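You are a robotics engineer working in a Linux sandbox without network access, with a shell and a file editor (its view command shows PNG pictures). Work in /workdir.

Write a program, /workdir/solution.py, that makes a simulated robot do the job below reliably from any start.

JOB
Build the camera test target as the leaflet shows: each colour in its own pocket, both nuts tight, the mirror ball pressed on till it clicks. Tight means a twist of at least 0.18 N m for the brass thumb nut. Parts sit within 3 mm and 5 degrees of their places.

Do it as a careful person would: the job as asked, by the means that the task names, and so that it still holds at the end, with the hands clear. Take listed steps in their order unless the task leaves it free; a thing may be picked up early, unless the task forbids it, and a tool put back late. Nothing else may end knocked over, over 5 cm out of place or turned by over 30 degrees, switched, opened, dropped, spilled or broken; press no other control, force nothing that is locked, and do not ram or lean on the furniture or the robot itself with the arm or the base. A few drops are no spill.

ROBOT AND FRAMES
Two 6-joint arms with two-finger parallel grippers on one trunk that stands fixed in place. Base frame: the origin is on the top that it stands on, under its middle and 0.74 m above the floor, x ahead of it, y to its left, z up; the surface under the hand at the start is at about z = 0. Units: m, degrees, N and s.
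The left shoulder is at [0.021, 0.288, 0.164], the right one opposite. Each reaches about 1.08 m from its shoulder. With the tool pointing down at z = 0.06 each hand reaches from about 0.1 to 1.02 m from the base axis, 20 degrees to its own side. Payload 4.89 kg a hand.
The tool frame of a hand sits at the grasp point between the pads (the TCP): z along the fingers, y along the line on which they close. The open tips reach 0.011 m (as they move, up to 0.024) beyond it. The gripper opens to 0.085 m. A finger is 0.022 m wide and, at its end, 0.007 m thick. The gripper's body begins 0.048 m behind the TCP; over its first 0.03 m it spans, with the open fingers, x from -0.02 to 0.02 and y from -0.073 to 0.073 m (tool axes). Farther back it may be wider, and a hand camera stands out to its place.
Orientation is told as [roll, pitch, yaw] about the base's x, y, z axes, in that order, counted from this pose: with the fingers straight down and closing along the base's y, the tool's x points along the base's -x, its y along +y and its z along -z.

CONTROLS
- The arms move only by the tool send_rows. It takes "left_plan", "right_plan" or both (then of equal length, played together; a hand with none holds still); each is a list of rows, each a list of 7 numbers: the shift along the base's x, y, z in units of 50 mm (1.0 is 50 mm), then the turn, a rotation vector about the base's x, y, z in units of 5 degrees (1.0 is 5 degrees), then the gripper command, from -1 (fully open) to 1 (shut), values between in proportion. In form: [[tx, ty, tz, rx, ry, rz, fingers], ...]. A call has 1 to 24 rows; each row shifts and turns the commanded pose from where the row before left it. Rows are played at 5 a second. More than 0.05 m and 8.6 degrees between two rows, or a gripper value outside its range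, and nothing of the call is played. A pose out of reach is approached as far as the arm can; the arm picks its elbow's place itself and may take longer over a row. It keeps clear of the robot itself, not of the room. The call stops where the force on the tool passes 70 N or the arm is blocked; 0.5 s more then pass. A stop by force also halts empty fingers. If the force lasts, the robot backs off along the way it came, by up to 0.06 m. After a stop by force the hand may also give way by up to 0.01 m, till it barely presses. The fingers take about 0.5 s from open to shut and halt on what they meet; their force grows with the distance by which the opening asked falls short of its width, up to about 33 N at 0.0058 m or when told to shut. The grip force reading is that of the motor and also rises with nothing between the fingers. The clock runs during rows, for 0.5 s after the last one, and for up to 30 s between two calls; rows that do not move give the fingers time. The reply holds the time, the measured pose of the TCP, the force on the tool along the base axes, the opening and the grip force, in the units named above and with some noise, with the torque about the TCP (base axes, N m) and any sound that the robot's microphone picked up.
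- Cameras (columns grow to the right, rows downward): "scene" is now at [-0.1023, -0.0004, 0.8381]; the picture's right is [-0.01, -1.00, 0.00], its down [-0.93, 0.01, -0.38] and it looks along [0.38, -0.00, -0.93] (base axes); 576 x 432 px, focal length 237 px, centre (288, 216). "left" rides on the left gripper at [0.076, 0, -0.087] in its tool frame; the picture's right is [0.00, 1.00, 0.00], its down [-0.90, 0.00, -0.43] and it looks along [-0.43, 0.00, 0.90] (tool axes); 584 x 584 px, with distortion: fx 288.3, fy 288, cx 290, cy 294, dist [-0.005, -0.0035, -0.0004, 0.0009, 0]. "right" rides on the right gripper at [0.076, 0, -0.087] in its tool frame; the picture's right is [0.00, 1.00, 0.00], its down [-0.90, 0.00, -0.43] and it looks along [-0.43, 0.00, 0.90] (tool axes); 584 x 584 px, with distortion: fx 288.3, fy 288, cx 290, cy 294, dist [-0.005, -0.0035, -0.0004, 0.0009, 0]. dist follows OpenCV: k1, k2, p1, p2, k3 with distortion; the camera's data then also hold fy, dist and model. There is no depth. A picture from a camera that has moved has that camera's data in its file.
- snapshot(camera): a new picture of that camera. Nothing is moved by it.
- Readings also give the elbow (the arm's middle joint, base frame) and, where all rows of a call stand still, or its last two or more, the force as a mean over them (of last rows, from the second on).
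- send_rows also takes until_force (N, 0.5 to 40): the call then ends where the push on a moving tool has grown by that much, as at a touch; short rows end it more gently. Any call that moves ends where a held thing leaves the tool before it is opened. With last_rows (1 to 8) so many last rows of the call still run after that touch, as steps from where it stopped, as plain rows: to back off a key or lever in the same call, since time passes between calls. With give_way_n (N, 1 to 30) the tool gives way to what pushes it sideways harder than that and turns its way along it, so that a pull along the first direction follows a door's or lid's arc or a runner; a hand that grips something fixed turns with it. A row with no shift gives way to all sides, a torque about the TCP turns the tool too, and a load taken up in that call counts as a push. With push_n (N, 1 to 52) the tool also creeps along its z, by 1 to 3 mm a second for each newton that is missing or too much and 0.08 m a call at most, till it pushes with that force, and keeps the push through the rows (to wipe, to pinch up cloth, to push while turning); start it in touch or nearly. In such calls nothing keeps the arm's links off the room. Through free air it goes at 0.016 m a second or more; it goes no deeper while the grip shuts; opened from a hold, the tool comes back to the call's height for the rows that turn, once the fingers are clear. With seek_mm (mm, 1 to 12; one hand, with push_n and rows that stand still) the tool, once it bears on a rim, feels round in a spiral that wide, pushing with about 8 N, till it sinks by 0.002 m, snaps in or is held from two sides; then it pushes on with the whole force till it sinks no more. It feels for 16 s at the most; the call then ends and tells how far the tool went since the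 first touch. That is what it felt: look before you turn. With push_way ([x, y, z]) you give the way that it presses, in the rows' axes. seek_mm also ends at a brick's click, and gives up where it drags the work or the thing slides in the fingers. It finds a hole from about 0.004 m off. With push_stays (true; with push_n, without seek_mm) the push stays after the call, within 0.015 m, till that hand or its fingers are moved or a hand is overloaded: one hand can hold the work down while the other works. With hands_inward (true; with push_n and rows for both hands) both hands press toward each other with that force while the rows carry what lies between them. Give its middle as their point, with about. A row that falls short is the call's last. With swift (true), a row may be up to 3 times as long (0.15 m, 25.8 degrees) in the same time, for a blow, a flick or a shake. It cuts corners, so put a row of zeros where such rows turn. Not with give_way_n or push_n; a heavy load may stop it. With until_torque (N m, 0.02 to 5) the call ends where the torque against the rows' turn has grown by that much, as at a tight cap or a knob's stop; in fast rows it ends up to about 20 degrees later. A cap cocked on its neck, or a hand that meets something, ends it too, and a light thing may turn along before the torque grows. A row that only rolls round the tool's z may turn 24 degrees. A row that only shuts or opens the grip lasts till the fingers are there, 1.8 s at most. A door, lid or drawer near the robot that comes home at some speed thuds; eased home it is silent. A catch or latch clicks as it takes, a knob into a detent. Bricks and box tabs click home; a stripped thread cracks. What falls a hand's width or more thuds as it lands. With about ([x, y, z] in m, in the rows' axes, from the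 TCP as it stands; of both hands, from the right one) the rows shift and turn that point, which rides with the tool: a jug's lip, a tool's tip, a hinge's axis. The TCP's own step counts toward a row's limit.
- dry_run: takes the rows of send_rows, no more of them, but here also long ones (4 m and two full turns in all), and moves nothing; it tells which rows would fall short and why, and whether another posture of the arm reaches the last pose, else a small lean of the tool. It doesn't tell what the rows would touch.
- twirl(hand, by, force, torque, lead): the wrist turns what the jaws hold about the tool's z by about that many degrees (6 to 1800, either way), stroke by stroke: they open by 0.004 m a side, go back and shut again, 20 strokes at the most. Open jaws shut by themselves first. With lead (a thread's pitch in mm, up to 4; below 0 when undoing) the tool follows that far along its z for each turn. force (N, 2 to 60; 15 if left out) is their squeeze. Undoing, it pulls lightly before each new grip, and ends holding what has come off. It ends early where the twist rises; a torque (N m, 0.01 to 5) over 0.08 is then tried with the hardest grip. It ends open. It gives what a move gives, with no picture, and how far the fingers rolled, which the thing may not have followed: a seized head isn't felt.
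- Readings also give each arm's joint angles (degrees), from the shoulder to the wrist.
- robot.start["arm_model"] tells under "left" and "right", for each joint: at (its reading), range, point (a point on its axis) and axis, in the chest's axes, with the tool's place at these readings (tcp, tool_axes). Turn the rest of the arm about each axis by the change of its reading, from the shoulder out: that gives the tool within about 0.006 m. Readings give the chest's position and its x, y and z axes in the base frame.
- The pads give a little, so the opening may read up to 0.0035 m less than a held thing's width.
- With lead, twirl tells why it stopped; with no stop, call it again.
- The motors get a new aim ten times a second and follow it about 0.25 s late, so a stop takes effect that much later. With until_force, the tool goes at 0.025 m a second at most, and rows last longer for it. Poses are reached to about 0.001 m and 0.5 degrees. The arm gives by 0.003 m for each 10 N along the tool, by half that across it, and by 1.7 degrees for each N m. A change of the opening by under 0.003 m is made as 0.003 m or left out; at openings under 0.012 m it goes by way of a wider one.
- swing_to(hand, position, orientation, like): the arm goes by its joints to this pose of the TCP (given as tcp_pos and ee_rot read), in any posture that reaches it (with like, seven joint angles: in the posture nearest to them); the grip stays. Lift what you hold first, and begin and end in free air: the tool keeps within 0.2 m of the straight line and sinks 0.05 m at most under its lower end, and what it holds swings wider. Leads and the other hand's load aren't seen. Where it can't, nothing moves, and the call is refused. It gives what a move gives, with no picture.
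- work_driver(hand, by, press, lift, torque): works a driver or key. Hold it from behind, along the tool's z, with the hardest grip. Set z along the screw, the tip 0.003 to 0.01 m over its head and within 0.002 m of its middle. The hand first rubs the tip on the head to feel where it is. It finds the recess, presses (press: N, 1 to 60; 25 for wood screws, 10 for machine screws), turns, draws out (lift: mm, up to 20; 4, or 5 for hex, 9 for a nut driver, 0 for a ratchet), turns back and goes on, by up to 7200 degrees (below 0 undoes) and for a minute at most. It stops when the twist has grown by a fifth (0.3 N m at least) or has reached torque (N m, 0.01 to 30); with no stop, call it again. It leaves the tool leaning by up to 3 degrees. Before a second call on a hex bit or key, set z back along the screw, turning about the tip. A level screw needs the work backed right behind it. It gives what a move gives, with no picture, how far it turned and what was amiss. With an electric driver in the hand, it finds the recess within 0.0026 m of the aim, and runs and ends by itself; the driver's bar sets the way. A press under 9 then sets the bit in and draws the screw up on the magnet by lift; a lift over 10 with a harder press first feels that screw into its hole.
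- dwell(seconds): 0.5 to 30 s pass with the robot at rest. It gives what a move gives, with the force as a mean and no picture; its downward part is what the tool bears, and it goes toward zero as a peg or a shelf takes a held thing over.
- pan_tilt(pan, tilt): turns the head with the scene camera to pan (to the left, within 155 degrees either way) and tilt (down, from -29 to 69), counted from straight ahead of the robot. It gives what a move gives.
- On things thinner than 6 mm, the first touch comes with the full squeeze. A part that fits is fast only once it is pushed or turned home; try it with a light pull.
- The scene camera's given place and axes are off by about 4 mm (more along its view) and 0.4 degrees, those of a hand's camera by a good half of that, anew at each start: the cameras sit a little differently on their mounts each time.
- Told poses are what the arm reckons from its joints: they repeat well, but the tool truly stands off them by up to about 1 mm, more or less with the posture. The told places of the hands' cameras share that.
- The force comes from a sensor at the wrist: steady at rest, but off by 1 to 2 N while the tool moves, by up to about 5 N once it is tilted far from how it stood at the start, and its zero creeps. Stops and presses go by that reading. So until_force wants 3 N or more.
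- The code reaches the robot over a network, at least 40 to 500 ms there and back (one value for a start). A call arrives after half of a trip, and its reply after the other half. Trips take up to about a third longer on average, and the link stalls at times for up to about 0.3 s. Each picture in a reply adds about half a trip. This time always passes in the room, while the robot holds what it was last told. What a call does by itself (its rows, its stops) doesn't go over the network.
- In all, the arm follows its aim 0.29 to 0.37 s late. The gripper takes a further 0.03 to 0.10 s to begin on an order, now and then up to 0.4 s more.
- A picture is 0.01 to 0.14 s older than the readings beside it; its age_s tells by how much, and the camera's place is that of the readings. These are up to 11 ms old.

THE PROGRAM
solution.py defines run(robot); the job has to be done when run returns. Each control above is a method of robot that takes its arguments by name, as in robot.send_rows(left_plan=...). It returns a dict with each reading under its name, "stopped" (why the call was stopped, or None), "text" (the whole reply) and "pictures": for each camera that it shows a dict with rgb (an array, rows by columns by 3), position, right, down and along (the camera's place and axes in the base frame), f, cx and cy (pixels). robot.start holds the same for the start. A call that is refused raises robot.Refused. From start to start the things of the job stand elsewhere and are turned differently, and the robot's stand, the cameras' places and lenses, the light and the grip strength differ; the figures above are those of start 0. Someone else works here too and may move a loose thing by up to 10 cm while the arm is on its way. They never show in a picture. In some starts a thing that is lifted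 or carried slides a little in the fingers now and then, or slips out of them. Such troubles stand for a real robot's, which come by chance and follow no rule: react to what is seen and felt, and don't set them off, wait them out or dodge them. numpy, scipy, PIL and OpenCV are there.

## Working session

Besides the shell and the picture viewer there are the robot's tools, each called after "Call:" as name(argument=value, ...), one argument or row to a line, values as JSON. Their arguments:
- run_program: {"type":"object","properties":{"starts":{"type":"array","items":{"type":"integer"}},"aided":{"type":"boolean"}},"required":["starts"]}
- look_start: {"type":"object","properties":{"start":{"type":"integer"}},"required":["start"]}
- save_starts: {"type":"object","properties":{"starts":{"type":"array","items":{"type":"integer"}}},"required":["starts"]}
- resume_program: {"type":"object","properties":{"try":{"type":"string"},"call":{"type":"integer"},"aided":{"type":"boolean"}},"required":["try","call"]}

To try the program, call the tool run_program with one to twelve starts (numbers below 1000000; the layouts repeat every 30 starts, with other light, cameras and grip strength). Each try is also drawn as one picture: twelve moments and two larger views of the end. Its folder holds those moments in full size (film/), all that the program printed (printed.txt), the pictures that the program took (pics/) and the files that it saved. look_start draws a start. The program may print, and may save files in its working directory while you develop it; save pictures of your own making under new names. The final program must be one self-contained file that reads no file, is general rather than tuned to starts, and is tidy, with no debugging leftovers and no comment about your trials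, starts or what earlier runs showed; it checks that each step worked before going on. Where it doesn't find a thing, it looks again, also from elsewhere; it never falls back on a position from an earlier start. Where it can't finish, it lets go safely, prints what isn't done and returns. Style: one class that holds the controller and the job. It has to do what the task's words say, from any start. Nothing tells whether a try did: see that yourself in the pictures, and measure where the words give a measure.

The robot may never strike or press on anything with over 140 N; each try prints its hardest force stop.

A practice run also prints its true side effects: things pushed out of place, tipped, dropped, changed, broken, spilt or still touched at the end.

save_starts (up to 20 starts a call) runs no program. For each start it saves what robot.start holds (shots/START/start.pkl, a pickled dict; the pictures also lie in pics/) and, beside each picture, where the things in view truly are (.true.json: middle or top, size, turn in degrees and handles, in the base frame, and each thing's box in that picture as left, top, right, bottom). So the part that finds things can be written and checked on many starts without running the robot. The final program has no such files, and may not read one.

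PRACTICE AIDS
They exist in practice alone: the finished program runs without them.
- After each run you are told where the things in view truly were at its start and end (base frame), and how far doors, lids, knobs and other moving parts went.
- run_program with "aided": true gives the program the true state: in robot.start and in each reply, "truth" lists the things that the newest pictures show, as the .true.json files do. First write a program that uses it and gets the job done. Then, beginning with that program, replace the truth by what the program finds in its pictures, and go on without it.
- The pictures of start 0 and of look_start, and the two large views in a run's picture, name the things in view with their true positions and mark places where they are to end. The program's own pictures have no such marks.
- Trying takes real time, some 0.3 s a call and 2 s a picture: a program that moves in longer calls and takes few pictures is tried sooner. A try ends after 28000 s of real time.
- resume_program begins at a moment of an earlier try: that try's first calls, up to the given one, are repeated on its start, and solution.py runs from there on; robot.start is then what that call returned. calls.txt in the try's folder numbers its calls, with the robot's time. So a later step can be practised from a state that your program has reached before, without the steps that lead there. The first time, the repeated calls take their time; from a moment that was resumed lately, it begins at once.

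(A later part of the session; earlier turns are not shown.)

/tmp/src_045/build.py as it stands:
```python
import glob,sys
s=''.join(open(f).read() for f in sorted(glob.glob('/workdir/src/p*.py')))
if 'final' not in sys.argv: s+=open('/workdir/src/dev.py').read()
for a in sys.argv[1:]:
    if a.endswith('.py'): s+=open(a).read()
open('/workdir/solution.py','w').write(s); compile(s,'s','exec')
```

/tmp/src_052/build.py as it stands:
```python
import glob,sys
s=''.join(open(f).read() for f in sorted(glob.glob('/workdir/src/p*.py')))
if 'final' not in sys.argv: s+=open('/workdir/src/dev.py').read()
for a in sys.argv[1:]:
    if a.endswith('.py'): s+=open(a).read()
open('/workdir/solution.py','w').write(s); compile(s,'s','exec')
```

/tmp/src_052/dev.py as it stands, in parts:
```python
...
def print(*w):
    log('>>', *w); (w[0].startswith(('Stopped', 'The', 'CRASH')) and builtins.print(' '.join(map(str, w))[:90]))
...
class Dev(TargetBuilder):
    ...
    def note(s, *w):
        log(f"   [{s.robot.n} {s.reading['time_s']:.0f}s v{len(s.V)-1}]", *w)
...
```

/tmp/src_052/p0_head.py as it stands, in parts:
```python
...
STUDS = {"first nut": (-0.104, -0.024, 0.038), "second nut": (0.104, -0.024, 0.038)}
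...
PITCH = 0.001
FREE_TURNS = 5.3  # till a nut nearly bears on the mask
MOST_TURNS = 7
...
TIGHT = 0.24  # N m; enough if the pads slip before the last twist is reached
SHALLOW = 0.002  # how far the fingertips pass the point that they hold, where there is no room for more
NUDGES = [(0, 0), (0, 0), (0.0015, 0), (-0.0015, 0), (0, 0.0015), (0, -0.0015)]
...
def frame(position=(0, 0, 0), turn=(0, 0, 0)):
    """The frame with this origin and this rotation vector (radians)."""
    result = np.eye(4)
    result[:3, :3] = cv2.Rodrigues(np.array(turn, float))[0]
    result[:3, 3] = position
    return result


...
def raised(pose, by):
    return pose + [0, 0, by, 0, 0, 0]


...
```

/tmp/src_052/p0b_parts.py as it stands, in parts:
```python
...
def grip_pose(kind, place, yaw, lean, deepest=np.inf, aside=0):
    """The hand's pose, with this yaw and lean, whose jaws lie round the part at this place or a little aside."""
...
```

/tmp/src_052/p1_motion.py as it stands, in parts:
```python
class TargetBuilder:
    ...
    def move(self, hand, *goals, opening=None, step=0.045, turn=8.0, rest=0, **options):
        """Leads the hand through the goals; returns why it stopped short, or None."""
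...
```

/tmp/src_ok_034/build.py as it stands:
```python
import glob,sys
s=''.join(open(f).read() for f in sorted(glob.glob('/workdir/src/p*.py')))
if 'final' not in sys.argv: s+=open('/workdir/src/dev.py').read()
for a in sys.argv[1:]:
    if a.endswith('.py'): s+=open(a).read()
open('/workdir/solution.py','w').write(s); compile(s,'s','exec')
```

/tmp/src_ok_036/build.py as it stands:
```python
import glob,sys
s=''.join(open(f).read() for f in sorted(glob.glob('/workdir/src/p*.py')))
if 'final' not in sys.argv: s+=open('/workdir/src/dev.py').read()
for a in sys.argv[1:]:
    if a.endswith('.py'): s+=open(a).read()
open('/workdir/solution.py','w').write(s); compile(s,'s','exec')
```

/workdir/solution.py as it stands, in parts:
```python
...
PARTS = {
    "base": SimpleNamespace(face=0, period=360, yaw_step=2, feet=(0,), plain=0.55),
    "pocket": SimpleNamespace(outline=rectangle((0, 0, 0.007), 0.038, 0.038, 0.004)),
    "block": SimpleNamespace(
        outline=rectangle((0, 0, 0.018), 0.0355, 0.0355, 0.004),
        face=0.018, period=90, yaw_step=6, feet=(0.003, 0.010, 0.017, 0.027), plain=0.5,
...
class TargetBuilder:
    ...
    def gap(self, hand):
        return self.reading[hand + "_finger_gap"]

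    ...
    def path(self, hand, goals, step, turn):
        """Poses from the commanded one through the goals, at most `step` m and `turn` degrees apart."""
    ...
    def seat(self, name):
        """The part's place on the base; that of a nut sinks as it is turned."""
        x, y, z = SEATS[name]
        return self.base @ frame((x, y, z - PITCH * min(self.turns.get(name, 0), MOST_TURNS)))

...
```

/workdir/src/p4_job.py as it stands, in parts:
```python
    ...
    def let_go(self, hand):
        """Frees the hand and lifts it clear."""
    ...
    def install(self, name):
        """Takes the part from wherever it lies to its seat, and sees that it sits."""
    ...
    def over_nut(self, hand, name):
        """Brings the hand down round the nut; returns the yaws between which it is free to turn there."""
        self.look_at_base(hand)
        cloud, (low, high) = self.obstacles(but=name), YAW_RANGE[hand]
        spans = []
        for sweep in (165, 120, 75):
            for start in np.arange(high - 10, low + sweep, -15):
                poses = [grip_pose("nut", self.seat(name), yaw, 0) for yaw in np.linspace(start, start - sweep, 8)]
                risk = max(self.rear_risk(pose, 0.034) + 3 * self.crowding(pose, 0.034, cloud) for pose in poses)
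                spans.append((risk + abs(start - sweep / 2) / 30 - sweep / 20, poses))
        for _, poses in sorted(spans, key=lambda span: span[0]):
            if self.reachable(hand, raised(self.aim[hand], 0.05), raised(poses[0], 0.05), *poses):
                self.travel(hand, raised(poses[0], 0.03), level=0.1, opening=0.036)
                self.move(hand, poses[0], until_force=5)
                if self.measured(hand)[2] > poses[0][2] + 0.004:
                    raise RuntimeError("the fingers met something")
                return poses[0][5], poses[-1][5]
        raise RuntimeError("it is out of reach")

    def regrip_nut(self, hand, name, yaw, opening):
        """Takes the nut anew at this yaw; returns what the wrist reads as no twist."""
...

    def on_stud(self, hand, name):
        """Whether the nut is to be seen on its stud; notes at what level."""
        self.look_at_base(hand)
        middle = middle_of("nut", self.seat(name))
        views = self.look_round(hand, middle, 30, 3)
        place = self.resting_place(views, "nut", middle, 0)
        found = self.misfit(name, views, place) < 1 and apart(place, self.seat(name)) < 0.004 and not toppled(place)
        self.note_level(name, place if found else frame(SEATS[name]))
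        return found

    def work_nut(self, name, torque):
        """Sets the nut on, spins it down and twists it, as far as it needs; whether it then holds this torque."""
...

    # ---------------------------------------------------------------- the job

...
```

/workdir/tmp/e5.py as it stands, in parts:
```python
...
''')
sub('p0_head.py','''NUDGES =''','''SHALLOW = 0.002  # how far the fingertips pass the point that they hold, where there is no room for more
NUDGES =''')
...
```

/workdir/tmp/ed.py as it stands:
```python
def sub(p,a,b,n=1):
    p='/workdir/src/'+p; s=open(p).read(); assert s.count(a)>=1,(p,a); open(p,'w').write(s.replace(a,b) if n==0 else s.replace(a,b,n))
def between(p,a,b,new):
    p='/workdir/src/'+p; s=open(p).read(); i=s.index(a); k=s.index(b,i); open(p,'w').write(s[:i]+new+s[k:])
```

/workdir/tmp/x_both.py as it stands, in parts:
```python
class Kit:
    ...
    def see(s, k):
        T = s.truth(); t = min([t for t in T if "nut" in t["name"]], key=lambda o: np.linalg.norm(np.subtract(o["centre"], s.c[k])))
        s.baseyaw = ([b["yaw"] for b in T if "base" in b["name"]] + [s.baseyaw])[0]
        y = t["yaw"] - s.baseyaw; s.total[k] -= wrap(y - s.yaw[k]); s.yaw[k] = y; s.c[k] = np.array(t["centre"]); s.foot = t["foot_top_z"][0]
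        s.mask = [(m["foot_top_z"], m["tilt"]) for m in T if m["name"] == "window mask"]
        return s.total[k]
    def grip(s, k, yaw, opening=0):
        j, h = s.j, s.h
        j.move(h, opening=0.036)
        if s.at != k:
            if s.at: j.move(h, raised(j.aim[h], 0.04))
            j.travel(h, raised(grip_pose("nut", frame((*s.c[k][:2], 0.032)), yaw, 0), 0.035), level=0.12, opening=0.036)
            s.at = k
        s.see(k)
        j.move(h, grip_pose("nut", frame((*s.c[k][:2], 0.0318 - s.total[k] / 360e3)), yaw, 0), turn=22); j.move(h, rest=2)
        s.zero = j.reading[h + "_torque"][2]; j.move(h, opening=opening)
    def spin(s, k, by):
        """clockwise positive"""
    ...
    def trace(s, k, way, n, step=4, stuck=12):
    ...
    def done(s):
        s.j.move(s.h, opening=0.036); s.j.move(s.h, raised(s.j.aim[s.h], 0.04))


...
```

```bash
cd /workdir; cut -c1-900 runs/072_start211/printed.txt | head -16; grep -n "def move" -A42 src/p1_motion.py; grep -n "def rows" -A25 src/p1_motion.py
```

```text
spun A to -900.0 foot 0.034 mask [([0.028, 0.049], 0)]
--- A at -300
spun B to -594.0 foot 0.033 mask [([0.028, 0.048], 0)]
spun A to -302.0 foot 0.032 mask [([0.028, 0.048], 0)]
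spun B to -130.0 foot 0.032 mask [([0.028, 0.048], 0)]
B cw 2/-126 2/-121 2/-116 0/-111 2/-105 2/-100 3/-95 0/-90 2/-85 0/-80 2/-75 2/-70 3/-65 2/-60 2/-55 3/-50 2/-45 3/-40 3/-35 2/-30 0/-25 2/-20 3/-15 3/-9 2/-4 2/1 2/6 3/11 | 1/16 3/21 3/26 5/31 5/36 5/41 5/46 4/51 5/56 5/61 5/66 9/71 9/76 12/81 12/86 11/91 16/96 16/101 16/106 24/111 27/116 19/121 23/126 33/130 38/135 35/140 34/143 41/144 | 35/144 28/145 19/145 10/145 1/145 -8/145 43/146 50/150 53/154 50/159 56/163 50/166 52/167 22/167 31/167 31/168 16/168 7/168 -2/168 17/168 65/168 44/169 44/170 27/170 28/170 24/170 7/170 | 3/171 -10/170 37/171 59/171 52/172 49/172 30/172 mask [([0.027, 0.048], 0)] grip 44.1
A undo -13/-307 -12/-312 -4/-317 -8/-322 -12/-327 -8/-332 mask [([0.027, 0.049], 0)] grip 43.3
spun A to -1500.0 foot 0.036 mask [([0.027, 0.051], 1)]
B undo -5/167 -4/162 -4/158 -4/153 -4/147 -4/142 -3/138 1/133 -3/128 mask [([0.027, 0.051], 1)] grip 43.6
B cw -1/132 0/137 0/142 2/147 -1/152 0/157 0/162 2/167 3/172 5/177 8/182 10/186 5/188 -3/188 6/188 12/192 13/197 15/202 23/206 26/211 27/215 38/220 mask [([0.027, 0.05], 1)] grip 44.0
--- A at -120
spun B to -596.0 foot 0.033 mask [([0.028, 0.048], 0)]
spun A to -121.0 foot 0.032 mask [([0.028, 0.049], 0)]
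spun B to -132.0 foot 0.032 mask [([0.028, 0.048], 0)]
B cw 1/-127 4/-122 4/-117 4/-112 3/-107 3/-102 3/-97 3/-92 4/-87 5/-82 3/-77 3/-71 4/-67 6/-61 4/-57 7/-51 6/-46 6/-41 6/-36 8/-31 5/-26 8/-21 8/-16 7/-11 6/-6 9/-1 13/4 4/9 | 7/14 10/19 8/24 10/29 13/34 12/39 13/44 17/49 16/54 16/59 13/64 20/69 20/74 31/79 20/83 23/88 28/93 27/98 36/101 24/102 19/102 9/102 11/102 1/102 -2/102 44/104 33/108 55/112 | 46/113 51/118 55/122 57/125 46/126 45/126 36/126 27/126 15/126 7/126 -6/126 24/126 46/127 45/127 49/128 33/128 22/128 21/128 8/128 -5/128 -5/128 47/129 53/129 54/129 37/130 13/130 18/130 13/130 | 11/130 0/130 -11/130 27/130 60/130 mask [([0.028, 0.048], 0)] grip 43.9
A undo -12/-126 -22/-130 -20/-135 -7/-140 -7/-145 -5/-151 mask [([0.028, 0.048], 0)] grip 43.8
55:    def move(self, hand, *goals, opening=None, step=0.045, turn=8.0, rest=0, **options):
56-        """Leads the hand through the goals; returns why it stopped short, or None."""
57-        if opening is not None:
58-            self.opening[hand] = opening
59-        goals = list(goals or [self.aim[hand]])
60-        poses = self.path(hand, goals + goals[-1:] * rest, step, turn)
61-        for first in range(0, len(poses) - 1, 24):
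62-            part = poses[first:first + 25]
63-            self.reading = self.robot.send_rows(**{hand + "_plan": self.rows(hand, part)}, **options)
64-            self.aim[hand] = part[-1]
65-            self.clicked |= re.search("heard.*(snap|click)", self.reading["text"]) is not None
66-            stopped = self.reading["stopped"] or ("out of reach" if "out of reach" in self.reading["text"] else None)
67-            if stopped:
68-                self.aim[hand] = self.measured(hand)
69-                return stopped
70-        error = self.measured(hand) - self.aim[hand]
71-        self.aim[hand] = self.aim[hand] + 0.35 * error
72-        return None
73-
74-    def reachable(self, hand, *goals):
75-        paths = (self.path(hand, goals, 0.03 * 1.2 ** k, 6 * 1.2 ** k) for k in itertools.count())
76-        poses = next(poses for poses in paths if len(poses) <= 25)
77-        return "every row is in reach" in self.robot.dry_run(**{hand + "_plan": self.rows(hand, poses)})["text"]
78-
79-    def view_pose(self, hand, point, angles, distance):
80-        """The pose from which the hand's camera has the point in the part of its picture that is free of fingers."""
81-        axes = tool_frame(np.r_[0, 0, 0, angles])[:3, :3]
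82-        return np.r_[point - axes @ (self.mount[hand][:3, 3] + distance * CLEAR_RAY), angles]
83-
84-    def seat(self, name):
85-        """The part's place on the base; that of a nut sinks as it is turned."""
86-        x, y, z = SEATS[name]
87-        return self.base @ frame((x, y, z - PITCH * min(self.turns.get(name, 0), MOST_TURNS)))
88-
89-    def known_places(self):
90-        return {**self.places, **{name: self.seat(name) for name in self.seated}}
91-
92-    def obstacles(self, but=None):
93-        """Points on the base and on the parts, as far as they are known."""
94-        clouds = [np.empty((0, 3))]
95-        if self.base is not None:
96-            fixed = [lattice(0.236, 0.18, (PLATE_TOP - 0.003,), 0.014)]
97-            for name, collar in (*((nut, 0.006) for nut in STUDS), ("ball", 0.011)):
49:    def rows(self, hand, poses):
50-        turns = Rotation.from_euler("xyz", poses[:, 3:], degrees=True)
51-        turns = (turns[1:] * turns[:-1].inv()).as_rotvec(degrees=True)
52-        fingers = np.full(len(turns), 1 - 2 * self.opening[hand] / OPEN)
53-        return np.c_[np.diff(poses[:, :3], axis=0) / 0.05, turns / 5, fingers].tolist()
54-
55-    def move(self, hand, *goals, opening=None, step=0.045, turn=8.0, rest=0, **options):
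56-        """Leads the hand through the goals; returns why it stopped short, or None."""
57-        if opening is not None:
58-            self.opening[hand] = opening
59-        goals = list(goals or [self.aim[hand]])
60-        poses = self.path(hand, goals + goals[-1:] * rest, step, turn)
61-        for first in range(0, len(poses) - 1, 24):
62-            part = poses[first:first + 25]
63-            self.reading = self.robot.send_rows(**{hand + "_plan": self.rows(hand, part)}, **options)
64-            self.aim[hand] = part[-1]
65-            self.clicked |= re.search("heard.*(snap|click)", self.reading["text"]) is not None
66-            stopped = self.reading["stopped"] or ("out of reach" if "out of reach" in self.reading["text"] else None)
67-            if stopped:
68-                self.aim[hand] = self.measured(hand)
69-                return stopped
70-        error = self.measured(hand) - self.aim[hand]
71-        self.aim[hand] = self.aim[hand] + 0.35 * error
72-        return None
73-
74-    def reachable(self, hand, *goals):
```

```bash
cd /workdir
sed -n 30,54p src/p1_motion.py
python3 - <<'E'
s=open('/workdir/tmp/x_kit.py').read()
s=s.replace("""        j.move(h, grip_pose("nut", frame((*s.c[k][:2], 0.0318 - s.total[k] / 360e3)), yaw, 0), turn=22); j.move(h, rest=2)""",
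"""        goal = grip_pose("nut", frame((*s.c[k][:2], 0.0318 - s.total[k] / 360e3)), yaw, 0)
        j.move(h, np.r_[goal[:5], j.aim[h][5]]); j.aim[h][:5] = goal[:5]; j.move(h, goal, turn=22, rest=2)""")
open('/workdir/tmp/x_kit.py','w').write(s)
E
cat > tmp/x_e.py <<'E'


def run(robot):
    k = Kit(robot)
    to = lambda n, a: k.spin(n, a - k.total[n])
    to("A", -500)
    for touch in (-200, -120, -450):
        print("--- B touched at", touch)
        to("B", -600); to("B", touch); to("A", -40); to("A", -700)
        to("B", -30); k.trace("B", 1, 40, step=8, stuck=6)
    k.done()
E
cat tmp/x_kit.py tmp/x_e.py > tmp/x_both.py; python3 src/build.py final tmp/x_both.py
```

```text
        pose = np.r_[self.reading[hand + "_tcp_pos"], self.reading[hand + "_ee_rot"]]
        pose[3:] = self.aim[hand][3:] + wrap(pose[3:] - self.aim[hand][3:])
        return pose

    def gap(self, hand):
        return self.reading[hand + "_finger_gap"]

    def load(self, hand):
        return -self.reading[hand + "_contact_force"][2]

    def path(self, hand, goals, step, turn):
        """Poses from the commanded one through the goals, at most `step` m and `turn` degrees apart."""
        poses = [self.aim[hand]]
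        for goal in goals:
            start, change = poses[-1], goal - poses[-1]
            count = int(np.ceil(max(np.linalg.norm(change[:3]) / step, np.abs(change[3:]).sum() / turn, 1)))
            poses += [start + change * k / count for k in range(1, count + 1)]
        return np.array(poses)

    def rows(self, hand, poses):
        turns = Rotation.from_euler("xyz", poses[:, 3:], degrees=True)
        turns = (turns[1:] * turns[:-1].inv()).as_rotvec(degrees=True)
        fingers = np.full(len(turns), 1 - 2 * self.opening[hand] / OPEN)
        return np.c_[np.diff(poses[:, :3], axis=0) / 0.05, turns / 5, fingers].tolist()
```

Call:
resume_program(
  try="053_start211",
  call=589,
  aided=true,
)

```text
start 211: the program ran to its end; ended at 1759 s after 834 calls; force stops 0; side effects: none; picture: runs/073_start211/film.png
truly, at the start (base frame, m): target base middle [0.251, -0.023, 0.02], turned -98.0 degrees; red block middle [0.289, -0.332, 0.013], turned 104.0 degrees; green block middle [0.35, -0.384, 0.013], turned -86.0 degrees; blue block middle [0.258, -0.238, 0.013], turned -86.0 degrees; white block middle [0.344, -0.308, 0.013], turned -86.0 degrees; grey block middle [0.27, -0.39, 0.013], turned -86.0 degrees; yellow block middle [0.338, -0.232, 0.013], turned -86.0 degrees; window mask middle [0.353, 0.305, 0.025], turned -94.0 degrees; brass thumb nut middle [0.228, 0.333, 0.012], turned -83.0 degrees; brass thumb nut middle [0.237, 0.263, 0.012], turned -83.0 degrees; mirror ball middle [0.243, 0.188, 0.035], turned -83.0 degrees; yellow t-shirt middle [0.568, -0.42, 0.036], its own corners (two of the hem, then the upper outer ends) [[0.489, -0.425, 0.005], [0.561, -0.417, 0.005], [0.617, -0.519, 0.005], [0.513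, -0.344, 0.005]], the middle of its top edge [0.652, -0.443, 0.009], 20% lying open; blue washing tub middle [0.565, -0.43, 0.043], turned -90.0 degrees; target leaflet middle [0.568, -0.023, 0.133], turned -98.0 degrees; block tray middle [0.304, -0.311, 0.006], turned -86.0 degrees; mask tray middle [0.301, 0.266, 0.008], turned -83.0 degrees
truly, at the end (base frame, m): target base middle [0.247, -0.022, 0.02], turned -97.0 degrees; red block middle [0.258, 0.033, 0.019], turned 83.0 degrees; green block middle [0.251, -0.022, 0.019], turned -97.0 degrees; blue block middle [0.245, -0.077, 0.019], turned -97.0 degrees; grey block middle [0.196, -0.015, 0.019], turned -97.0 degrees; yellow block middle [0.189, -0.07, 0.019], turned -97.0 degrees; window mask middle [0.224, -0.02, 0.038], turned -97.0 degrees; brass thumb nut middle [0.237, 0.084, 0.041], turned 114.0 degrees; brass thumb nut middle [0.211, -0.122, 0.039], turned -4.0 degrees; mirror ball middle [0.313, -0.03, 0.059], turned -98.0 degrees; block tray middle [0.304, -0.311, 0.006], turned -86.0 degrees; target leaflet middle [0.568, -0.023, 0.133], turned -98.0 degrees; mask tray middle [0.301, 0.266, 0.008], turned -83.0 degrees; yellow t-shirt middle [0.568, -0.42, 0.036], its own corners (two of the hem, then the upper outer ends) [[0.489, -0.425, 0.005], [0.561, -0.417, 0.005], [0.617, -0.519, 0.005], [0.513, -0.344, 0.005]], the middle of its top edge [0.652, -0.443, 0.009], 20% lying open; blue washing tub middle [0.565, -0.43, 0.043], turned -90.0 degrees
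spun A to -500.0 foot 0.033 mask [([0.028, 0.049], 0)]
--- B touched at -200
spun B to -595.0 foot 0.033 mask [([0.028, 0.048], 0)]
spun B to -201.0 foot 0.032 mask [([0.028, 0.048], 0)]
spun A to -40.0 foot 0.032 mask [([0.028, 0.048], 0)]
spun A to -699.0 foot 0.033 mask [([0.028, 0.048], 0)]
spun B to -30.0 foot 0.032 mask [([0.028, 0.048], 0)]
B cw 3/-17 3/-10 3/-1 3/7 0/15 2/23 2/31 3/39 3/47 2/55 2/63 2/71 2/79 2/87 3/95 3/103 3/111 | 5/119 5/127 6/135 11/143 12/151 13/159 20/167 20/175 27/183 32/190 36/198 41/205 42/213 53/220 63/227 54/231 42/231 | 28/231 11/231 -3/231 40/232 52/233 43/234 mask [([0.027, 0.05], 1)] grip 43.5
--- B touched at -120
spun B to -602.0 foot 0.034 mask [([0.028, 0.048], 0)]
spun B to -120.0 foot 0.032 mask [([0.028, 0.048], 0)]
spun A to -144.0 foot 0.032 mask [([0.028, 0.048], 0)]
spun A to -700.0 foot 0.033 mask [([0.028, 0.048], 0)]
spun B to -25.0 foot 0.032 mask [([0.028, 0.048], 0)]
B cw 1/-16 1/-8 1/0 1/8 1/16 1/24 1/32 1/40 1/48 1/56 1/64 1/72 3/80 1/88 1/96 5/104 6/112 | 7/120 7/128 11/136 9/144 11/152 12/160 13/167 19/175 24/183 27/190 32/198 39/206 46/213 53/220 55/228 38/233 39/233 | 30/234 20/234 -2/234 28/234 52/235 44/236 mask [([0.027, 0.05], 1)] grip 43.6
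--- B touched at -450
spun B to -600.0 foot 0.034 mask [([0.028, 0.048], 0)]
spun B to -450.0 foot 0.033 mask [([0.028, 0.048], 0)]
spun A to -148.0 foot 0.032 mask [([0.028, 0.048], 0)]
spun A to -700.0 foot 0.033 mask [([0.028, 0.048], 0)]
spun B to -31.0 foot 0.032 mask [([0.028, 0.048], 0)]
B cw 0/-22 3/-13 2/-5 2/5 2/15 0/23 3/31 2/39 3/47 3/55 3/63 3/71 3/79 3/87 3/96 3/103 6/111 | 6/119 -1/127 10/135 10/143 11/151 16/159 16/167 20/175 24/183 30/190 32/198 41/206 44/213 53/220 54/225 44/225 31/226 | 15/225 0/225 26/226 55/230 54/233 44/233 mask [([0.027, 0.05], 1)] grip 43.6
```

```bash
cd /workdir
cat > tmp/x_e.py <<'E'


def run(robot):
    k = Kit(robot)
    to = lambda n, a: k.spin(n, a - k.total[n])
    to("A", -500); to("B", -600)
    for rep in range(4):
        to("A", -220); k.trace("A", 1, 22, step=8, stuck=6); k.trace("A", -1, 8, step=5); to("A", -500 - 40 * rep)
    to("A", -120); to("B", -30)
    for top in (40, 80):
        to("B", top); k.trace("B", -1, 3, step=4); to("A", -1100)
        k.trace("B", 1, 16, step=8, stuck=6); to("B", -500); to("A", -120)
    k.done()
E
cat tmp/x_kit.py tmp/x_e.py > tmp/x_both.py; python3 src/build.py final tmp/x_both.py
```

```text
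(no output)
```

Call:
resume_program(
  try="053_start211",
  call=589,
  aided=true,
)

```text
start 211: the program ran to its end; ended at 2136 s after 1164 calls; force stops 0; side effects: none; picture: runs/074_start211/film.png
truly, at the start (base frame, m): target base middle [0.251, -0.023, 0.02], turned -98.0 degrees; red block middle [0.289, -0.332, 0.013], turned 104.0 degrees; green block middle [0.35, -0.384, 0.013], turned -86.0 degrees; blue block middle [0.258, -0.238, 0.013], turned -86.0 degrees; white block middle [0.344, -0.308, 0.013], turned -86.0 degrees; grey block middle [0.27, -0.39, 0.013], turned -86.0 degrees; yellow block middle [0.338, -0.232, 0.013], turned -86.0 degrees; window mask middle [0.353, 0.305, 0.025], turned -94.0 degrees; brass thumb nut middle [0.228, 0.333, 0.012], turned -83.0 degrees; brass thumb nut middle [0.237, 0.263, 0.012], turned -83.0 degrees; mirror ball middle [0.243, 0.188, 0.035], turned -83.0 degrees; yellow t-shirt middle [0.568, -0.42, 0.036], its own corners (two of the hem, then the upper outer ends) [[0.489, -0.425, 0.005], [0.561, -0.417, 0.005], [0.617, -0.519, 0.005], [0.513, -0.344, 0.005]], the middle of its top edge [0.652, -0.443, 0.009], 20% lying open; blue washing tub middle [0.565, -0.43, 0.043], turned -90.0 degrees; target leaflet middle [0.568, -0.023, 0.133], turned -98.0 degrees; block tray middle [0.304, -0.311, 0.006], turned -86.0 degrees; mask tray middle [0.301, 0.266, 0.008], turned -83.0 degrees
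truly, at the end (base frame, m): target base middle [0.243, -0.022, 0.02], turned -95.0 degrees; red block middle [0.252, 0.033, 0.019], turned 85.0 degrees; green block middle [0.247, -0.022, 0.019], turned -95.0 degrees; blue block middle [0.242, -0.078, 0.019], turned -95.0 degrees; white block middle [0.197, 0.039, 0.019], turned -95.0 degrees; grey block middle [0.191, -0.017, 0.019], turned -95.0 degrees; window mask middle [0.219, -0.02, 0.038], turned -95.0 degrees; brass thumb nut middle [0.228, 0.083, 0.04], turned -104.0 degrees; brass thumb nut middle [0.21, -0.124, 0.041], turned 10.0 degrees; mirror ball middle [0.309, -0.028, 0.059], turned -96.0 degrees; mask tray middle [0.301, 0.266, 0.008], turned -83.0 degrees; target leaflet middle [0.568, -0.023, 0.133], turned -98.0 degrees; block tray middle [0.304, -0.311, 0.006], turned -86.0 degrees; yellow t-shirt middle [0.568, -0.42, 0.036], its own corners (two of the hem, then the upper outer ends) [[0.489, -0.425, 0.005], [0.561, -0.417, 0.005], [0.617, -0.519, 0.005], [0.513, -0.344, 0.005]], the middle of its top edge [0.652, -0.443, 0.009], 20% lying open; blue washing tub middle [0.565, -0.43, 0.043], turned -90.0 degrees
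, 0.048], 0)]
A cw 4/-211 0/-203 1/-195 3/-187 1/-179 1/-171 3/-163 1/-155 4/-147 3/-139 -1/-131 0/-123 -2/-115 0/-107 3/-99 -1/-91 4/-83 | 1/-74 1/-66 4/-58 5/-50 4/-42 mask [([0.027, 0.05], 1)] grip 43.5
A undo -1/-47 -2/-52 -2/-58 -2/-62 -3/-68 -3/-72 -1/-77 -1/-83 mask [([0.028, 0.049], 0)] grip 44.0
spun A to -500.0 foot 0.033 mask [([0.028, 0.048], 0)]
spun A to -219.0 foot 0.032 mask [([0.028, 0.048], 0)]
A cw 3/-209 1/-201 3/-192 3/-178 1/-170 4/-162 -1/-154 4/-146 3/-138 1/-130 1/-122 -2/-114 3/-106 3/-98 1/-90 4/-82 1/-74 | 4/-66 4/-58 3/-50 5/-42 5/-34 mask [([0.027, 0.05], 1)] grip 44.0
A undo 1/-39 1/-44 -1/-50 -1/-55 -4/-60 -3/-65 -4/-70 -3/-75 mask [([0.028, 0.05], 0)] grip 43.9
spun A to -540.0 foot 0.033 mask [([0.028, 0.048], 0)]
spun A to -220.0 foot 0.032 mask [([0.028, 0.048], 0)]
A cw 2/-210 3/-202 3/-194 3/-186 4/-177 4/-169 4/-161 4/-153 4/-145 3/-137 3/-128 4/-120 4/-105 5/-97 3/-89 4/-81 4/-73 | 0/-65 0/-57 -1/-49 0/-41 3/-33 mask [([0.027, 0.05], 1)] grip 44.0
A undo -3/-39 -3/-44 1/-49 0/-54 -2/-59 -4/-64 -1/-69 -1/-74 mask [([0.028, 0.05], 0)] grip 44.1
spun A to -580.0 foot 0.033 mask [([0.028, 0.048], 0)]
spun A to -222.0 foot 0.032 mask [([0.028, 0.048], 0)]
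A cw 0/-214 0/-206 -1/-198 1/-190 1/-182 4/-174 3/-166 3/-158 3/-150 3/-142 4/-134 1/-126 1/-118 0/-110 1/-102 1/-94 1/-86 | 0/-78 0/-70 0/-62 0/-54 0/-46 mask [([0.027, 0.05], 1)] grip 44.0
A undo -2/-48 -2/-52 -1/-57 -3/-62 -2/-67 -2/-72 -2/-78 -3/-82 mask [([0.028, 0.049], 0)] grip 43.6
spun A to -621.0 foot 0.033 mask [([0.028, 0.048], 0)]
spun A to -121.0 foot 0.032 mask [([0.028, 0.049], 0)]
spun B to -29.0 foot 0.032 mask [([0.028, 0.048], 0)]
spun B to 41.0 foot 0.032 mask [([0.028, 0.048], 0)]
B undo 0/41 10/41 -12/40 mask [([0.028, 0.048], 0)] grip 43.9
spun A to -1099.0 foot 0.035 mask [([0.028, 0.049], 0)]
B cw 3/48 3/56 5/64 2/72 4/80 3/88 4/96 5/104 5/112 4/120 5/128 4/136 6/144 7/151 16/157 -2/157 mask [([0.027, 0.051], 1)] grip 43.6
spun B to -501.0 foot 0.033 mask [([0.028, 0.048], 0)]
spun A to -121.0 foot 0.032 mask [([0.028, 0.049], 0)]
spun B to 78.0 foot 0.032 mask [([0.028, 0.048], 0)]
B undo -13/78 -10/78 3/78 mask [([0.028, 0.048], 0)] grip 43.8
spun A to -1099.0 foot 0.035 mask [([0.027, 0.05], 1)]
B cw 3/77 3/85 3/93 4/101 3/109 3/117 5/125 4/133 5/141 6/149 14/157 63/157 49/157 28/157 12/157 -4/157 mask [([0.027, 0.051], 1)] grip 43.7
spun B to -499.0 foot 0.033 mask [([0.028, 0.048], 0)]
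spun A to -120.0 foot 0.032 mask [([0.028, 0.049], 0)]
```

```bash
cd /workdir
sed -n 76,137p src/p4_job.py; sed -n 206,255p src/p4_job.py; sed -n 297,323p src/p4_job.py; cat src/dev.py; cat tmp/ed.py
```

```text
    def pick(self, hand, name):
        """Takes the part up; False, with the jaws still round it, if it is fast where it is."""
        kind = kind_of(name)
        part = PARTS[kind]
        self.work_with(hand)
        place = planned = self.places[name]
        plan = self.plan_grip(hand, name, place)
        self.tried.append(plan.pose)
        lean, yaw = plan.pose[4:]
        rise = 0.048 if kind == "ball" else 0.035
        views = self.close_look(hand, name, place, raised(plan.pose, rise))
        place = self.locate(views, kind, place)
        if self.rating(views, kind, place) < 0.9 * part.plain:
            raise RuntimeError("it isn't where it was")
        self.travel(hand, raised(grip_pose(kind, place, yaw, lean), rise), opening=plan.gap)
        self.unloaded = self.load(hand)
        views.append(self.look(hand))
        place = self.locate(views, kind, place)
        if (self.rating(views[-1:], kind, place) < 0.6 * part.plain or self.misfit(name, views, place) > 1
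                or angle_between(place[:3, 2], planned[:3, 2]) > 25):
            raise RuntimeError("it isn't where it was")
        square, period = closing_yaw(kind, place)
        yaw += wrap(square + plan.skew - yaw, period) if period else 0
        grip = grip_pose(kind, place, yaw, lean, plan.deepest, plan.aside)
        self.move(hand, raised(grip, rise - 0.008))
        self.move(hand, grip, until_force=5)
        if self.measured(hand)[2] > grip[2] + 0.004:
            level = fingertip_level(self.measured(hand), plan.gap)
            self.snags.append(SimpleNamespace(place=place, gap=plan.gap, yaw=yaw, level=level))
            raise RuntimeError("the fingers met something")
        if self.reading["stopped"]:
            self.move(hand, raised(self.aim[hand], 0.002))
        self.move(hand, opening=0)
        self.held = SimpleNamespace(name=name, kind=kind, source=place, pose=self.measured(hand),
                                    place=self.centred(kind, inverse(tool_frame(self.measured(hand))) @ place))
        del self.places[name]
        self.check_hold(hand)
        if self.is_fast(hand):
            return False
        self.move(hand, raised(self.aim[hand], 0.011), step=0.008)
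        self.check_hold(hand)
        if not toppled(place):
            self.tried.pop()
        return True

    def is_fast(self, hand):
        """Tries the gripped part with a light pull, and eases off again if it doesn't come up."""
        start = self.aim[hand]
        self.move(hand, raised(start, 0.004), rest=1)
        if self.load(hand) - self.unloaded < 5.5:
            return False
        self.move(hand, start)
        return True

    @staticmethod
    def centred(kind, held):
        """The part's place in the tool frame once the jaws have centred it and, but for the ball, squared it up."""
        hold = (0, 0, PARTS[kind].hold)
        squared = frame(carried(held, hold) * [1, 0, 1], (0, np.arctan2(held[0, 2], held[2, 2]), 0))
        roll = -np.arcsin(held[1, 2]) if kind == "ball" else 0
        return squared @ frame(turn=(roll, 0, 0)) @ frame(np.negative(hold))

    def above_seat(self, hand, name):
        return (tool_frame(self.measured(hand)) @ self.held.place)[2, 3] - SEATS[name][2]

    def put(self, hand, name):
        """Lowers the held part into its seat, feeling for the way in if it lands on the rim."""
        part = PARTS[self.held.kind]
        self.clicked = False
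        for attempt, nudge in enumerate(NUDGES if name == "ball" else NUDGES[:1] * 4):
            goal = self.line_up(hand, name) + [*nudge, 0, 0, 0, 0]
            self.move(hand, raised(goal, part.lead + 0.005), rest=2)
            self.move(hand, raised(goal, part.lead + 0.004), rest=1)
            self.unloaded = self.load(hand)
            self.move(hand, raised(goal, -0.004), step=0.003, until_force=5)
            if self.is_home(hand, name):
                return
            if name in STUDS or (attempt and name != "ball"):
                self.press(hand, rest=3, push_n=9, seek_mm=4)
                if self.is_home(hand, name):
                    return
            self.move(hand, raised(self.aim[hand], 0.015))
        raise RuntimeError("it doesn't go into its seat")

    def press(self, hand, *goals, **options):
        """Moves while pressing down, then eases off."""
        self.move(hand, *goals, push_way=[0, 0, -1], **options)
        self.move(hand, raised(self.aim[hand], GIVE * (self.unloaded - self.load(hand))))
        self.aim[hand] = self.measured(hand)

    def is_home(self, hand, name):
        """Whether the held part has sunk in; a nut is turned to catch its thread, the ball pressed till it clicks."""
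        self.check_hold(hand)
        sunk = -0.004 < self.above_seat(hand, name) < PARTS[self.held.kind].play
        if name in STUDS:
            tool = tool_frame(self.aim[hand])
            axis = frame((tool @ self.held.place)[:3, 3])
            turned = axis @ frame(turn=(0, 0, -0.45)) @ inverse(axis) @ tool
            self.press(hand, pose_of(turned, self.aim[hand]), turn=3, push_n=6)
            return self.is_fast(hand)
        if name != "ball":
            return sunk
        for force in (18, 28):
            if sunk and not self.clicked:
                self.move(hand, raised(self.aim[hand], -0.014), until_force=force)
        return self.clicked

    def release(self, hand):
        self.move(hand, opening=PARTS[self.held.kind].release)
        self.held = None
        self.move(hand, raised(self.aim[hand], 0.05))

    def sits(self, name, views):
        """Whether the pictures show the part on its seat."""
        kind = kind_of(name)
        shape = "sunk block" if kind == "block" else kind
        seat = self.seat(name)
        place = self.locate(views, shape, seat)
        off = inverse(seat) @ place
        least = max(0.42, self.rating(views, "pocket", seat)) if kind == "block" else PARTS[kind].plain
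        if (self.rating(views, shape, place) < least or self.off_colour(name, views, place) > 1
                or np.linalg.norm(off[:3, 3]) > 0.003 or tilt(off) > (2 if kind == "mask" else 7)):
            return False
        if name == "mask":
            self.mask_on_base = inverse(self.base) @ place
        return True

    def proves_to_sit(self, hand, name, views):
        """Whether these pictures show the part on its seat or, if they leave a doubt, three more from close by do."""
        middle, distance = middle_of(kind_of(name), self.seat(name)), 0.25 if name == "mask" else 0.21
        return self.sits(name, views) or self.sits(name, self.look_round(hand, middle, 30, 3, distance=distance))

    def confirm(self, hand, name):
        self.seated.add(name)
        if name == "mask":
            self.mask_on_base = frame(SEATS[name])
        if not self.proves_to_sit(hand, name, self.look_at_base(hand, both_sides=True, toward=SEATS[name])):
            raise RuntimeError("it doesn't sit right")



import pickle, traceback, builtins
np.set_printoptions(precision=2, suppress=True, linewidth=200)
LOG = open('log.txt', 'w')
def log(*w): builtins.print(*w, file=LOG, flush=True)
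def print(*w):
    log('>>', *w); (w[0].startswith(('Stopped', 'The', 'CRASH')) and builtins.print(' '.join(map(str, w))[:90]))
class Tap:
    def __init__(s, r): s.r = r; s.start = r.start; s.Refused = r.Refused; s.last = None; s.n = 0
    def __getattr__(s, n):
        def f(**k):
            s.n += 1
            o = getattr(s.r, n)(**k)
            if n == 'snapshot': s.last = o
            t = o['text']
            if 'heard' in t: log('      HEARD', s.n, [l for l in t.split('\n') if 'heard' in l])
            if o.get('stopped') and 'changed by as much' not in o['stopped']: log('      STOP', s.n, o['stopped'][:110])
            if 'seek_mm' in k: log('      SEEK', [l for l in t.split('\n') if 'went' in l])
            return o
        return f
def rel(a, b):
    d = inverse(a) @ b; return np.r_[d[:3, 3] * 1e3, np.degrees(cv2.Rodrigues(d[:3, :3])[0].ravel())]
def xyz(p): return np.r_[p[:3, 3] * 1e3, heading(p), tilt(p)]
class Dev(TargetBuilder):
    V = []
    EXTRA = False
    def note(s, *w):
        log(f"   [{s.robot.n} {s.reading['time_s']:.0f}s v{len(s.V)-1}]", *w)
    def look(s, hand):
        v = super().look(hand); o = s.robot.last; p = dict(o['pictures'][hand]); rgb = p.pop('rgb'); n = f'v{len(s.V):02d}'
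        cv2.imwrite(n + '.png', rgb[:, :, ::-1])
        s.V.append(dict(name=n, hand=hand, pic=p, truth=o.get('truth'), pose=s.measured(hand), gap=s.gap(hand), call=s.robot.n, corr=s.correction[hand].copy(),
            base=None if s.base is None else s.base.copy(), seated=set(s.seated), mob=s.mask_on_base, places=dict(s.places), white=dict(s.white), held=None if s.held is None else dict(vars(s.held)),
            state={k: pickle.loads(pickle.dumps(x)) for k, x in vars(s).items() if k in ('aim', 'opening', 'mount', 'correction', 'calibrated', 'seated', 'mask_on_base', 'white', 'base', 'places', 'homes', 'rear', 'working', 'held', 'turns', 'unloaded', 'tried', 'snags', 'chance')}))
        return v
    def examine(s, h, n, spot):
        super().examine(h, n, spot); p = s.places.get(n)
        s.note('spot', spot * 1e3, *(['-'] if p is None else [xyz(p), 'az %.0f' % np.degrees(np.arctan2(p[1, 2], p[0, 2]))]), s.truth(n, spot))
    def load(s, h): s.lastload = super().load(h); return s.lastload
    def is_fast(s, h):
        r = super().is_fast(h); s.note('  pull %.1f' % (s.lastload - s.unloaded), r); return r
    def turn_nut(s, h, *a, **k):
        r = super().turn_nut(h, *a, **k); s.tw.append(round(s.reading[h + '_torque'][2] - s.t0, 2)); return r
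    def twist(s, h, n, *a):
        s.tw = []; r = super().twist(h, n, *a); s.note(n, s.tw); return r
    def truth(s, name, near=None):
        k = {'nut': 'nut', 'ball': 'ball', 'mask': 'window'}.get(kind_of(name), name)
        T = [t for t in s.robot.last.get('truth') or [] if k in t['name']]
        if len(T) > 1: T = [min(T, key=lambda t: np.linalg.norm(t['centre'][:2] - (s.aim[s.working] if near is None else near)[:2]))]
        return ' '.join('T(%d %d f%d y%d t%d)' % (round(t['centre'][0] * 1e3), round(t['centre'][1] * 1e3), round(t['foot_top_z'][0] * 1e3), t['yaw'], t['tilt']) for t in T)
    def calibrate(s, h):
        super().calibrate(h); s.note('cal', h, rel(np.eye(4), s.correction[h]), xyz(s.base))
    def note_parts(s, v, a, k):
        super().note_parts(v, a, k); s.note('found', {n.split()[0]: xyz(p).round().astype(int).tolist()[:4] for n, p in s.places.items() if kind_of(n) == k})
    def pick(s, h, n):
        r = super().pick(h, n); s.note('picked', r, n, h, xyz(s.held.source), 'pose', s.held.pose[4:], s.gap(h)); return r
    def follow_held(s, v):
        a = s.held.place; v0 = SimpleNamespace(**vars(v)); v0.free = v.free.copy()
        try: super().follow_held(v)
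        finally: s.note('  held', rel(a, s.held.place), 'r%.2f' % s.rating([v0], s.held.kind, v.tool @ s.held.place), xyz(v.tool @ s.held.place), s.truth(s.held.name)); s.hv = v; s.b0 = s.base
    def line_up(s, h, n):
        g = super().line_up(h, n); s.note('  base', rel(s.b0, s.base), '%.2f %.2f' % s.agreement(s.hv, 'base', s.base), 'goal', g[3:]); s.goal = g; return g
    def above_seat(s, h, n):
        z = super().above_seat(h, n)
        if getattr(s, 'zn', 0) != s.robot.n: s.note('  above %.1f' % (z * 1e3), 'err', (s.measured(h) - s.goal) * [1e3, 1e3, 1e3, 1, 1, 1], 'F', s.reading[h + '_contact_force']); s.zn = s.robot.n
        return z
    def work_nut(s, n, t):
        r = super().work_nut(n, t); s.note('worked', n, t, r, 'turns %.2f' % s.turns[n], 'grip', s.gf); return r
    def regrip_nut(s, h, *a):
        r = super().regrip_nut(h, *a); s.gf = s.reading[h + '_gripper_force']; s.t0 = r; s.tw.append('|'); return r
    gf = 0; tw = []
    def locate(s, *a, **k):
        s.lastfit = super().locate(*a, **k); s.lastkind = a[1]; return s.lastfit
    def sits(s, n, v):
        r = super().sits(n, v); p = s.lastfit
        s.note('  sits', n, r, rel(s.seat(n), p), 'r%.2f' % s.rating(v, s.lastkind, p), s.truth(n))
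        return r
def run(robot):
    j = Dev(Tap(robot))
    try: j.build()
    except Exception: log(traceback.format_exc()); print('CRASH')
    pickle.dump(Dev.V, open('views.pkl', 'wb'))
def sub(p,a,b,n=1):
    p='/workdir/src/'+p; s=open(p).read(); assert s.count(a)>=1,(p,a); open(p,'w').write(s.replace(a,b) if n==0 else s.replace(a,b,n))
def between(p,a,b,new):
    p='/workdir/src/'+p; s=open(p).read(); i=s.index(a); k=s.index(b,i); open(p,'w').write(s[:i]+new+s[k:])
```

```bash
cd /workdir; cp -r src /tmp/src_053; cat > tmp/e9.py <<'E'
import sys; sys.path.insert(0, '/workdir/tmp')
from ed import sub, between
between('p0_head.py', 'FREE_TURNS =', 'SHALLOW =', '''FREE_TURNS = 5.9  # till a nut meets the mask
TIGHT_TURNS = 6.4
MOST_TURNS = 7
STROKES = (135, 90)  # whole numbers of the nut's eight flats, so that a new grip doesn't turn it
TWISTS = (0, 0.09, 0.2, 0.32, 0.44)  # N m, given to both nuts by turns
TIGHT = 0.24  # N m; enough if the pads slip before the last twist is reached
''')
sub('p4_job.py', 'for sweep in (165, 120, 75):', 'for sweep in STROKES:')
between('p4_job.py', '    def regrip_nut(', '    def on_stud(', '''    def regrip_nut(self, hand, name, yaw):
        """Takes the nut anew at this yaw; returns what the wrist reads as no twist."""
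        if self.opening[hand] < 0.03:
            self.move(hand, opening=0.034)
        self.move(hand, grip_pose("nut", self.seat(name), yaw, 0), rest=1)
        no_twist = self.reading[hand + "_torque"][2]
        self.move(hand, opening=0)
        if abs(self.gap(hand) - PARTS["nut"].width) > 0.004 or self.reading[hand + "_gripper_force"] < 10:
            raise RuntimeError("it isn't between the fingers")
        return no_twist

    def turn_nut(self, hand, name, by, **options):
        """Turns the gripped nut clockwise, following its thread; returns why the hand stopped short, or None."""
        yaw = self.aim[hand][5]
        stopped = self.move(hand, self.aim[hand] - [0, 0, PITCH * by / 360, 0, 0, by], **options)
        self.turns[name] += (yaw - self.aim[hand][5]) / 360
        return stopped

    def spin(self, hand, name, first, last, turns):
        """Spins the nut down or up till it is this many turns along its thread; whether it got there."""
        for _ in range(40):
            by = np.clip(360 * (turns - self.turns[name]), last - first, first - last)
            if abs(by) < 15:
                return True
            self.regrip_nut(hand, name, first if by > 0 else last)
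            self.turn_nut(hand, name, by)
        return False

    def twist(self, hand, name, first, last, torque):
        """Turns the nut from one yaw to the other in small steps; whether it held this twist or slipped the pads."""
        way = np.sign(first - last)
        no_twist, twists, stopped = self.regrip_nut(hand, name, first), [0.0], None
        while way * (self.aim[hand][5] - last) > 3 and not stopped:
            stopped = self.turn_nut(hand, name, 5 * way, rest=1)
            twists.append(way * (self.reading[hand + "_torque"][2] - no_twist))
            if min(twists[-2:]) > torque or twists[-1] > torque + 0.1:
                return True
        return sorted(twists)[-2:][0] > TIGHT

    def tighten(self, hand, name, first, last, torque):
        """Spins the nut down to the mask and twists it for a stroke at most; whether it then holds this torque."""
        return (self.spin(hand, name, first, last, max(FREE_TURNS, self.turns[name]))
                and (torque == 0 or self.twist(hand, name, first, last, torque)))

    def clamps(self, hand, name, first, last, torque):
        """Whether the nut also resists being undone with this torque; if so, it is tightened again."""
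        if not self.twist(hand, name, last, last + 90, torque):
            return False
        return any(self.twist(hand, name, first, last, TWISTS[-1]) for _ in range(2))

''')
between('p4_job.py', '    def work_nut(', '    # ---------------------------------------------------------------- the job', '''    def work_nut(self, name, work, amount):
        """Sets the nut on if need be and does this work on it; returns what the work does, or None after a mishap."""
        if name not in self.seated:
            self.install(name)
        hand = "left"
        try:
            done = work(hand, name, *self.over_nut(hand, name), amount)
            self.move(hand, opening=0.036)
            self.move(hand, raised(self.aim[hand], 0.04))
        except RuntimeError as trouble:
            print(f"{name}: {trouble}")
            self.let_go(hand)
            if not self.on_stud(hand, name):
                self.seated.discard(name)
            return None
        return done

    def tighten_evenly(self):
        """Brings both nuts down and tightens them by turns, so that the mask stays level."""
        for torque in TWISTS:
            waiting = list(STUDS)
            for _ in range(14):
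                waiting = [name for name in waiting if not self.work_nut(name, self.tighten, torque)]
            if waiting:
                raise RuntimeError(f"the {waiting[0]} isn't tight")

    def screw_nuts(self):
        """Tightens both nuts. One that then comes loose lightly has run out of thread, so both are run down anew."""
        self.tighten_evenly()
        for _ in range(3):
            held = {name: self.work_nut(name, self.clamps, TIGHT) for name in STUDS}
            if all(held.values()):
                return
            if False in held.values():
                for name in sorted(STUDS, key=lambda name: held[name] is not False):
                    print(f"{name}: it is eased off to level the mask")
                    self.turns[name] = FREE_TURNS - 0.1 if held[name] is False else TIGHT_TURNS
                    self.work_nut(name, self.spin, FREE_TURNS - 1.8)
            self.tighten_evenly()

''')
sub('dev.py', "def work_nut(s, n, t):\n        r = super().work_nut(n, t); s.note('worked', n, t, r,", "def work_nut(s, n, w, t):\n        r = super().work_nut(n, w, t); s.note('worked', n, w.__name__, t, r,")
E
python3 tmp/e9.py; sed -n 366,490p src/p4_job.py | grep -n "turn=22"; python3 src/build.py final; python3 -m pyflakes solution.py 2>&1 | head; awk 'length>120' solution.py; cat src/build.py; cat tmp/resume.py
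```

```text
python3.13: No module named pyflakes
import glob,sys
s=''.join(open(f).read() for f in sorted(glob.glob('/workdir/src/p*.py')))
if 'final' not in sys.argv: s+=open('/workdir/src/dev.py').read()
for a in sys.argv[1:]:
    if a.endswith('.py'): s+=open(a).read()
open('/workdir/solution.py','w').write(s); compile(s,'s','exec')
# resume.py DIR VIEW 'code using j' : builds solution.py that restores the state of that view; prints the call to resume at
import sys,pickle,subprocess,base64,zlib,textwrap
d,k,code=sys.argv[1],int(sys.argv[2]),sys.argv[3]
if code.endswith('.py'): code=open(code).read()
v=pickle.load(open(d+'/views.pkl','rb'))[k]
blob=base64.b64encode(zlib.compress(pickle.dumps(v['state']))).decode()
open('/workdir/tmp/x_resume.py','w').write(f'''
def run(robot):
    import base64, zlib
    j = Dev.__new__(Dev); j.robot = Tap(robot); j.robot.n = {v['call']}
    j.clicked = False; j.tried = []; j.snags = []; j.chance = np.random.default_rng(0)
    vars(j).update(pickle.loads(zlib.decompress(base64.b64decode("{blob}"))))
    j.reading = j.robot.dwell(seconds=0.5)
    try:
{textwrap.indent(code,' '*8)}
    except Exception: log(traceback.format_exc()); print('CRASH')
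    pickle.dump(Dev.V, open('views.pkl', 'wb'))
''')
subprocess.run(['python3','/workdir/src/build.py','/workdir/tmp/x_resume.py']); print('call',v['call'])
```

```bash
cd /workdir; python3 - <<'E'
import sys; sys.path.insert(0, '/workdir/tmp')
from ed import sub
sub('p4_job.py', "            if False in held.values():\n                for name in sorted(STUDS, key=lambda name: held[name] is not False):", "            if None not in held.values():\n                for name in sorted(STUDS, key=held.get):")
sub('p4_job.py', "FREE_TURNS - 0.1 if held[name] is False else TIGHT_TURNS", "TIGHT_TURNS if held[name] else FREE_TURNS - 0.1")
E
cat > tmp/x_e.py <<'E'


def undo_probe(robot):
    k = Kit(robot); res = []
    for n in "AB":
        k.grip(n, -70); tw = []
        for _ in range(36):
            k.j.move(k.h, k.j.aim[k.h] + [0, 0, 0, 0, 0, 3], rest=1)
            tw.append((k.zero - k.j.reading[k.h + "_torque"][2], k.see(n)))
            if tw[-1][1] <= -9: break
        first = [t for t, a in tw if a > -3] or [0]
        moving = [t for t, a in tw if a <= -3]
        res.append("%s: peak before 3deg %.2f, moving %s, turned %d" % (n, max(first), np.round(moving[:4], 2).tolist(), tw[-1][1]))
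    builtins.print("UNDO grip %.0f" % k.j.reading[k.h + "_gripper_force"], *res); k.done()
dev_run = run
def run(robot):
    dev_run(robot); undo_probe(robot)
E
cat tmp/x_kit.py tmp/x_e.py > tmp/x_both.py; python3 src/build.py tmp/x_both.py
```

```text
(no output)
```

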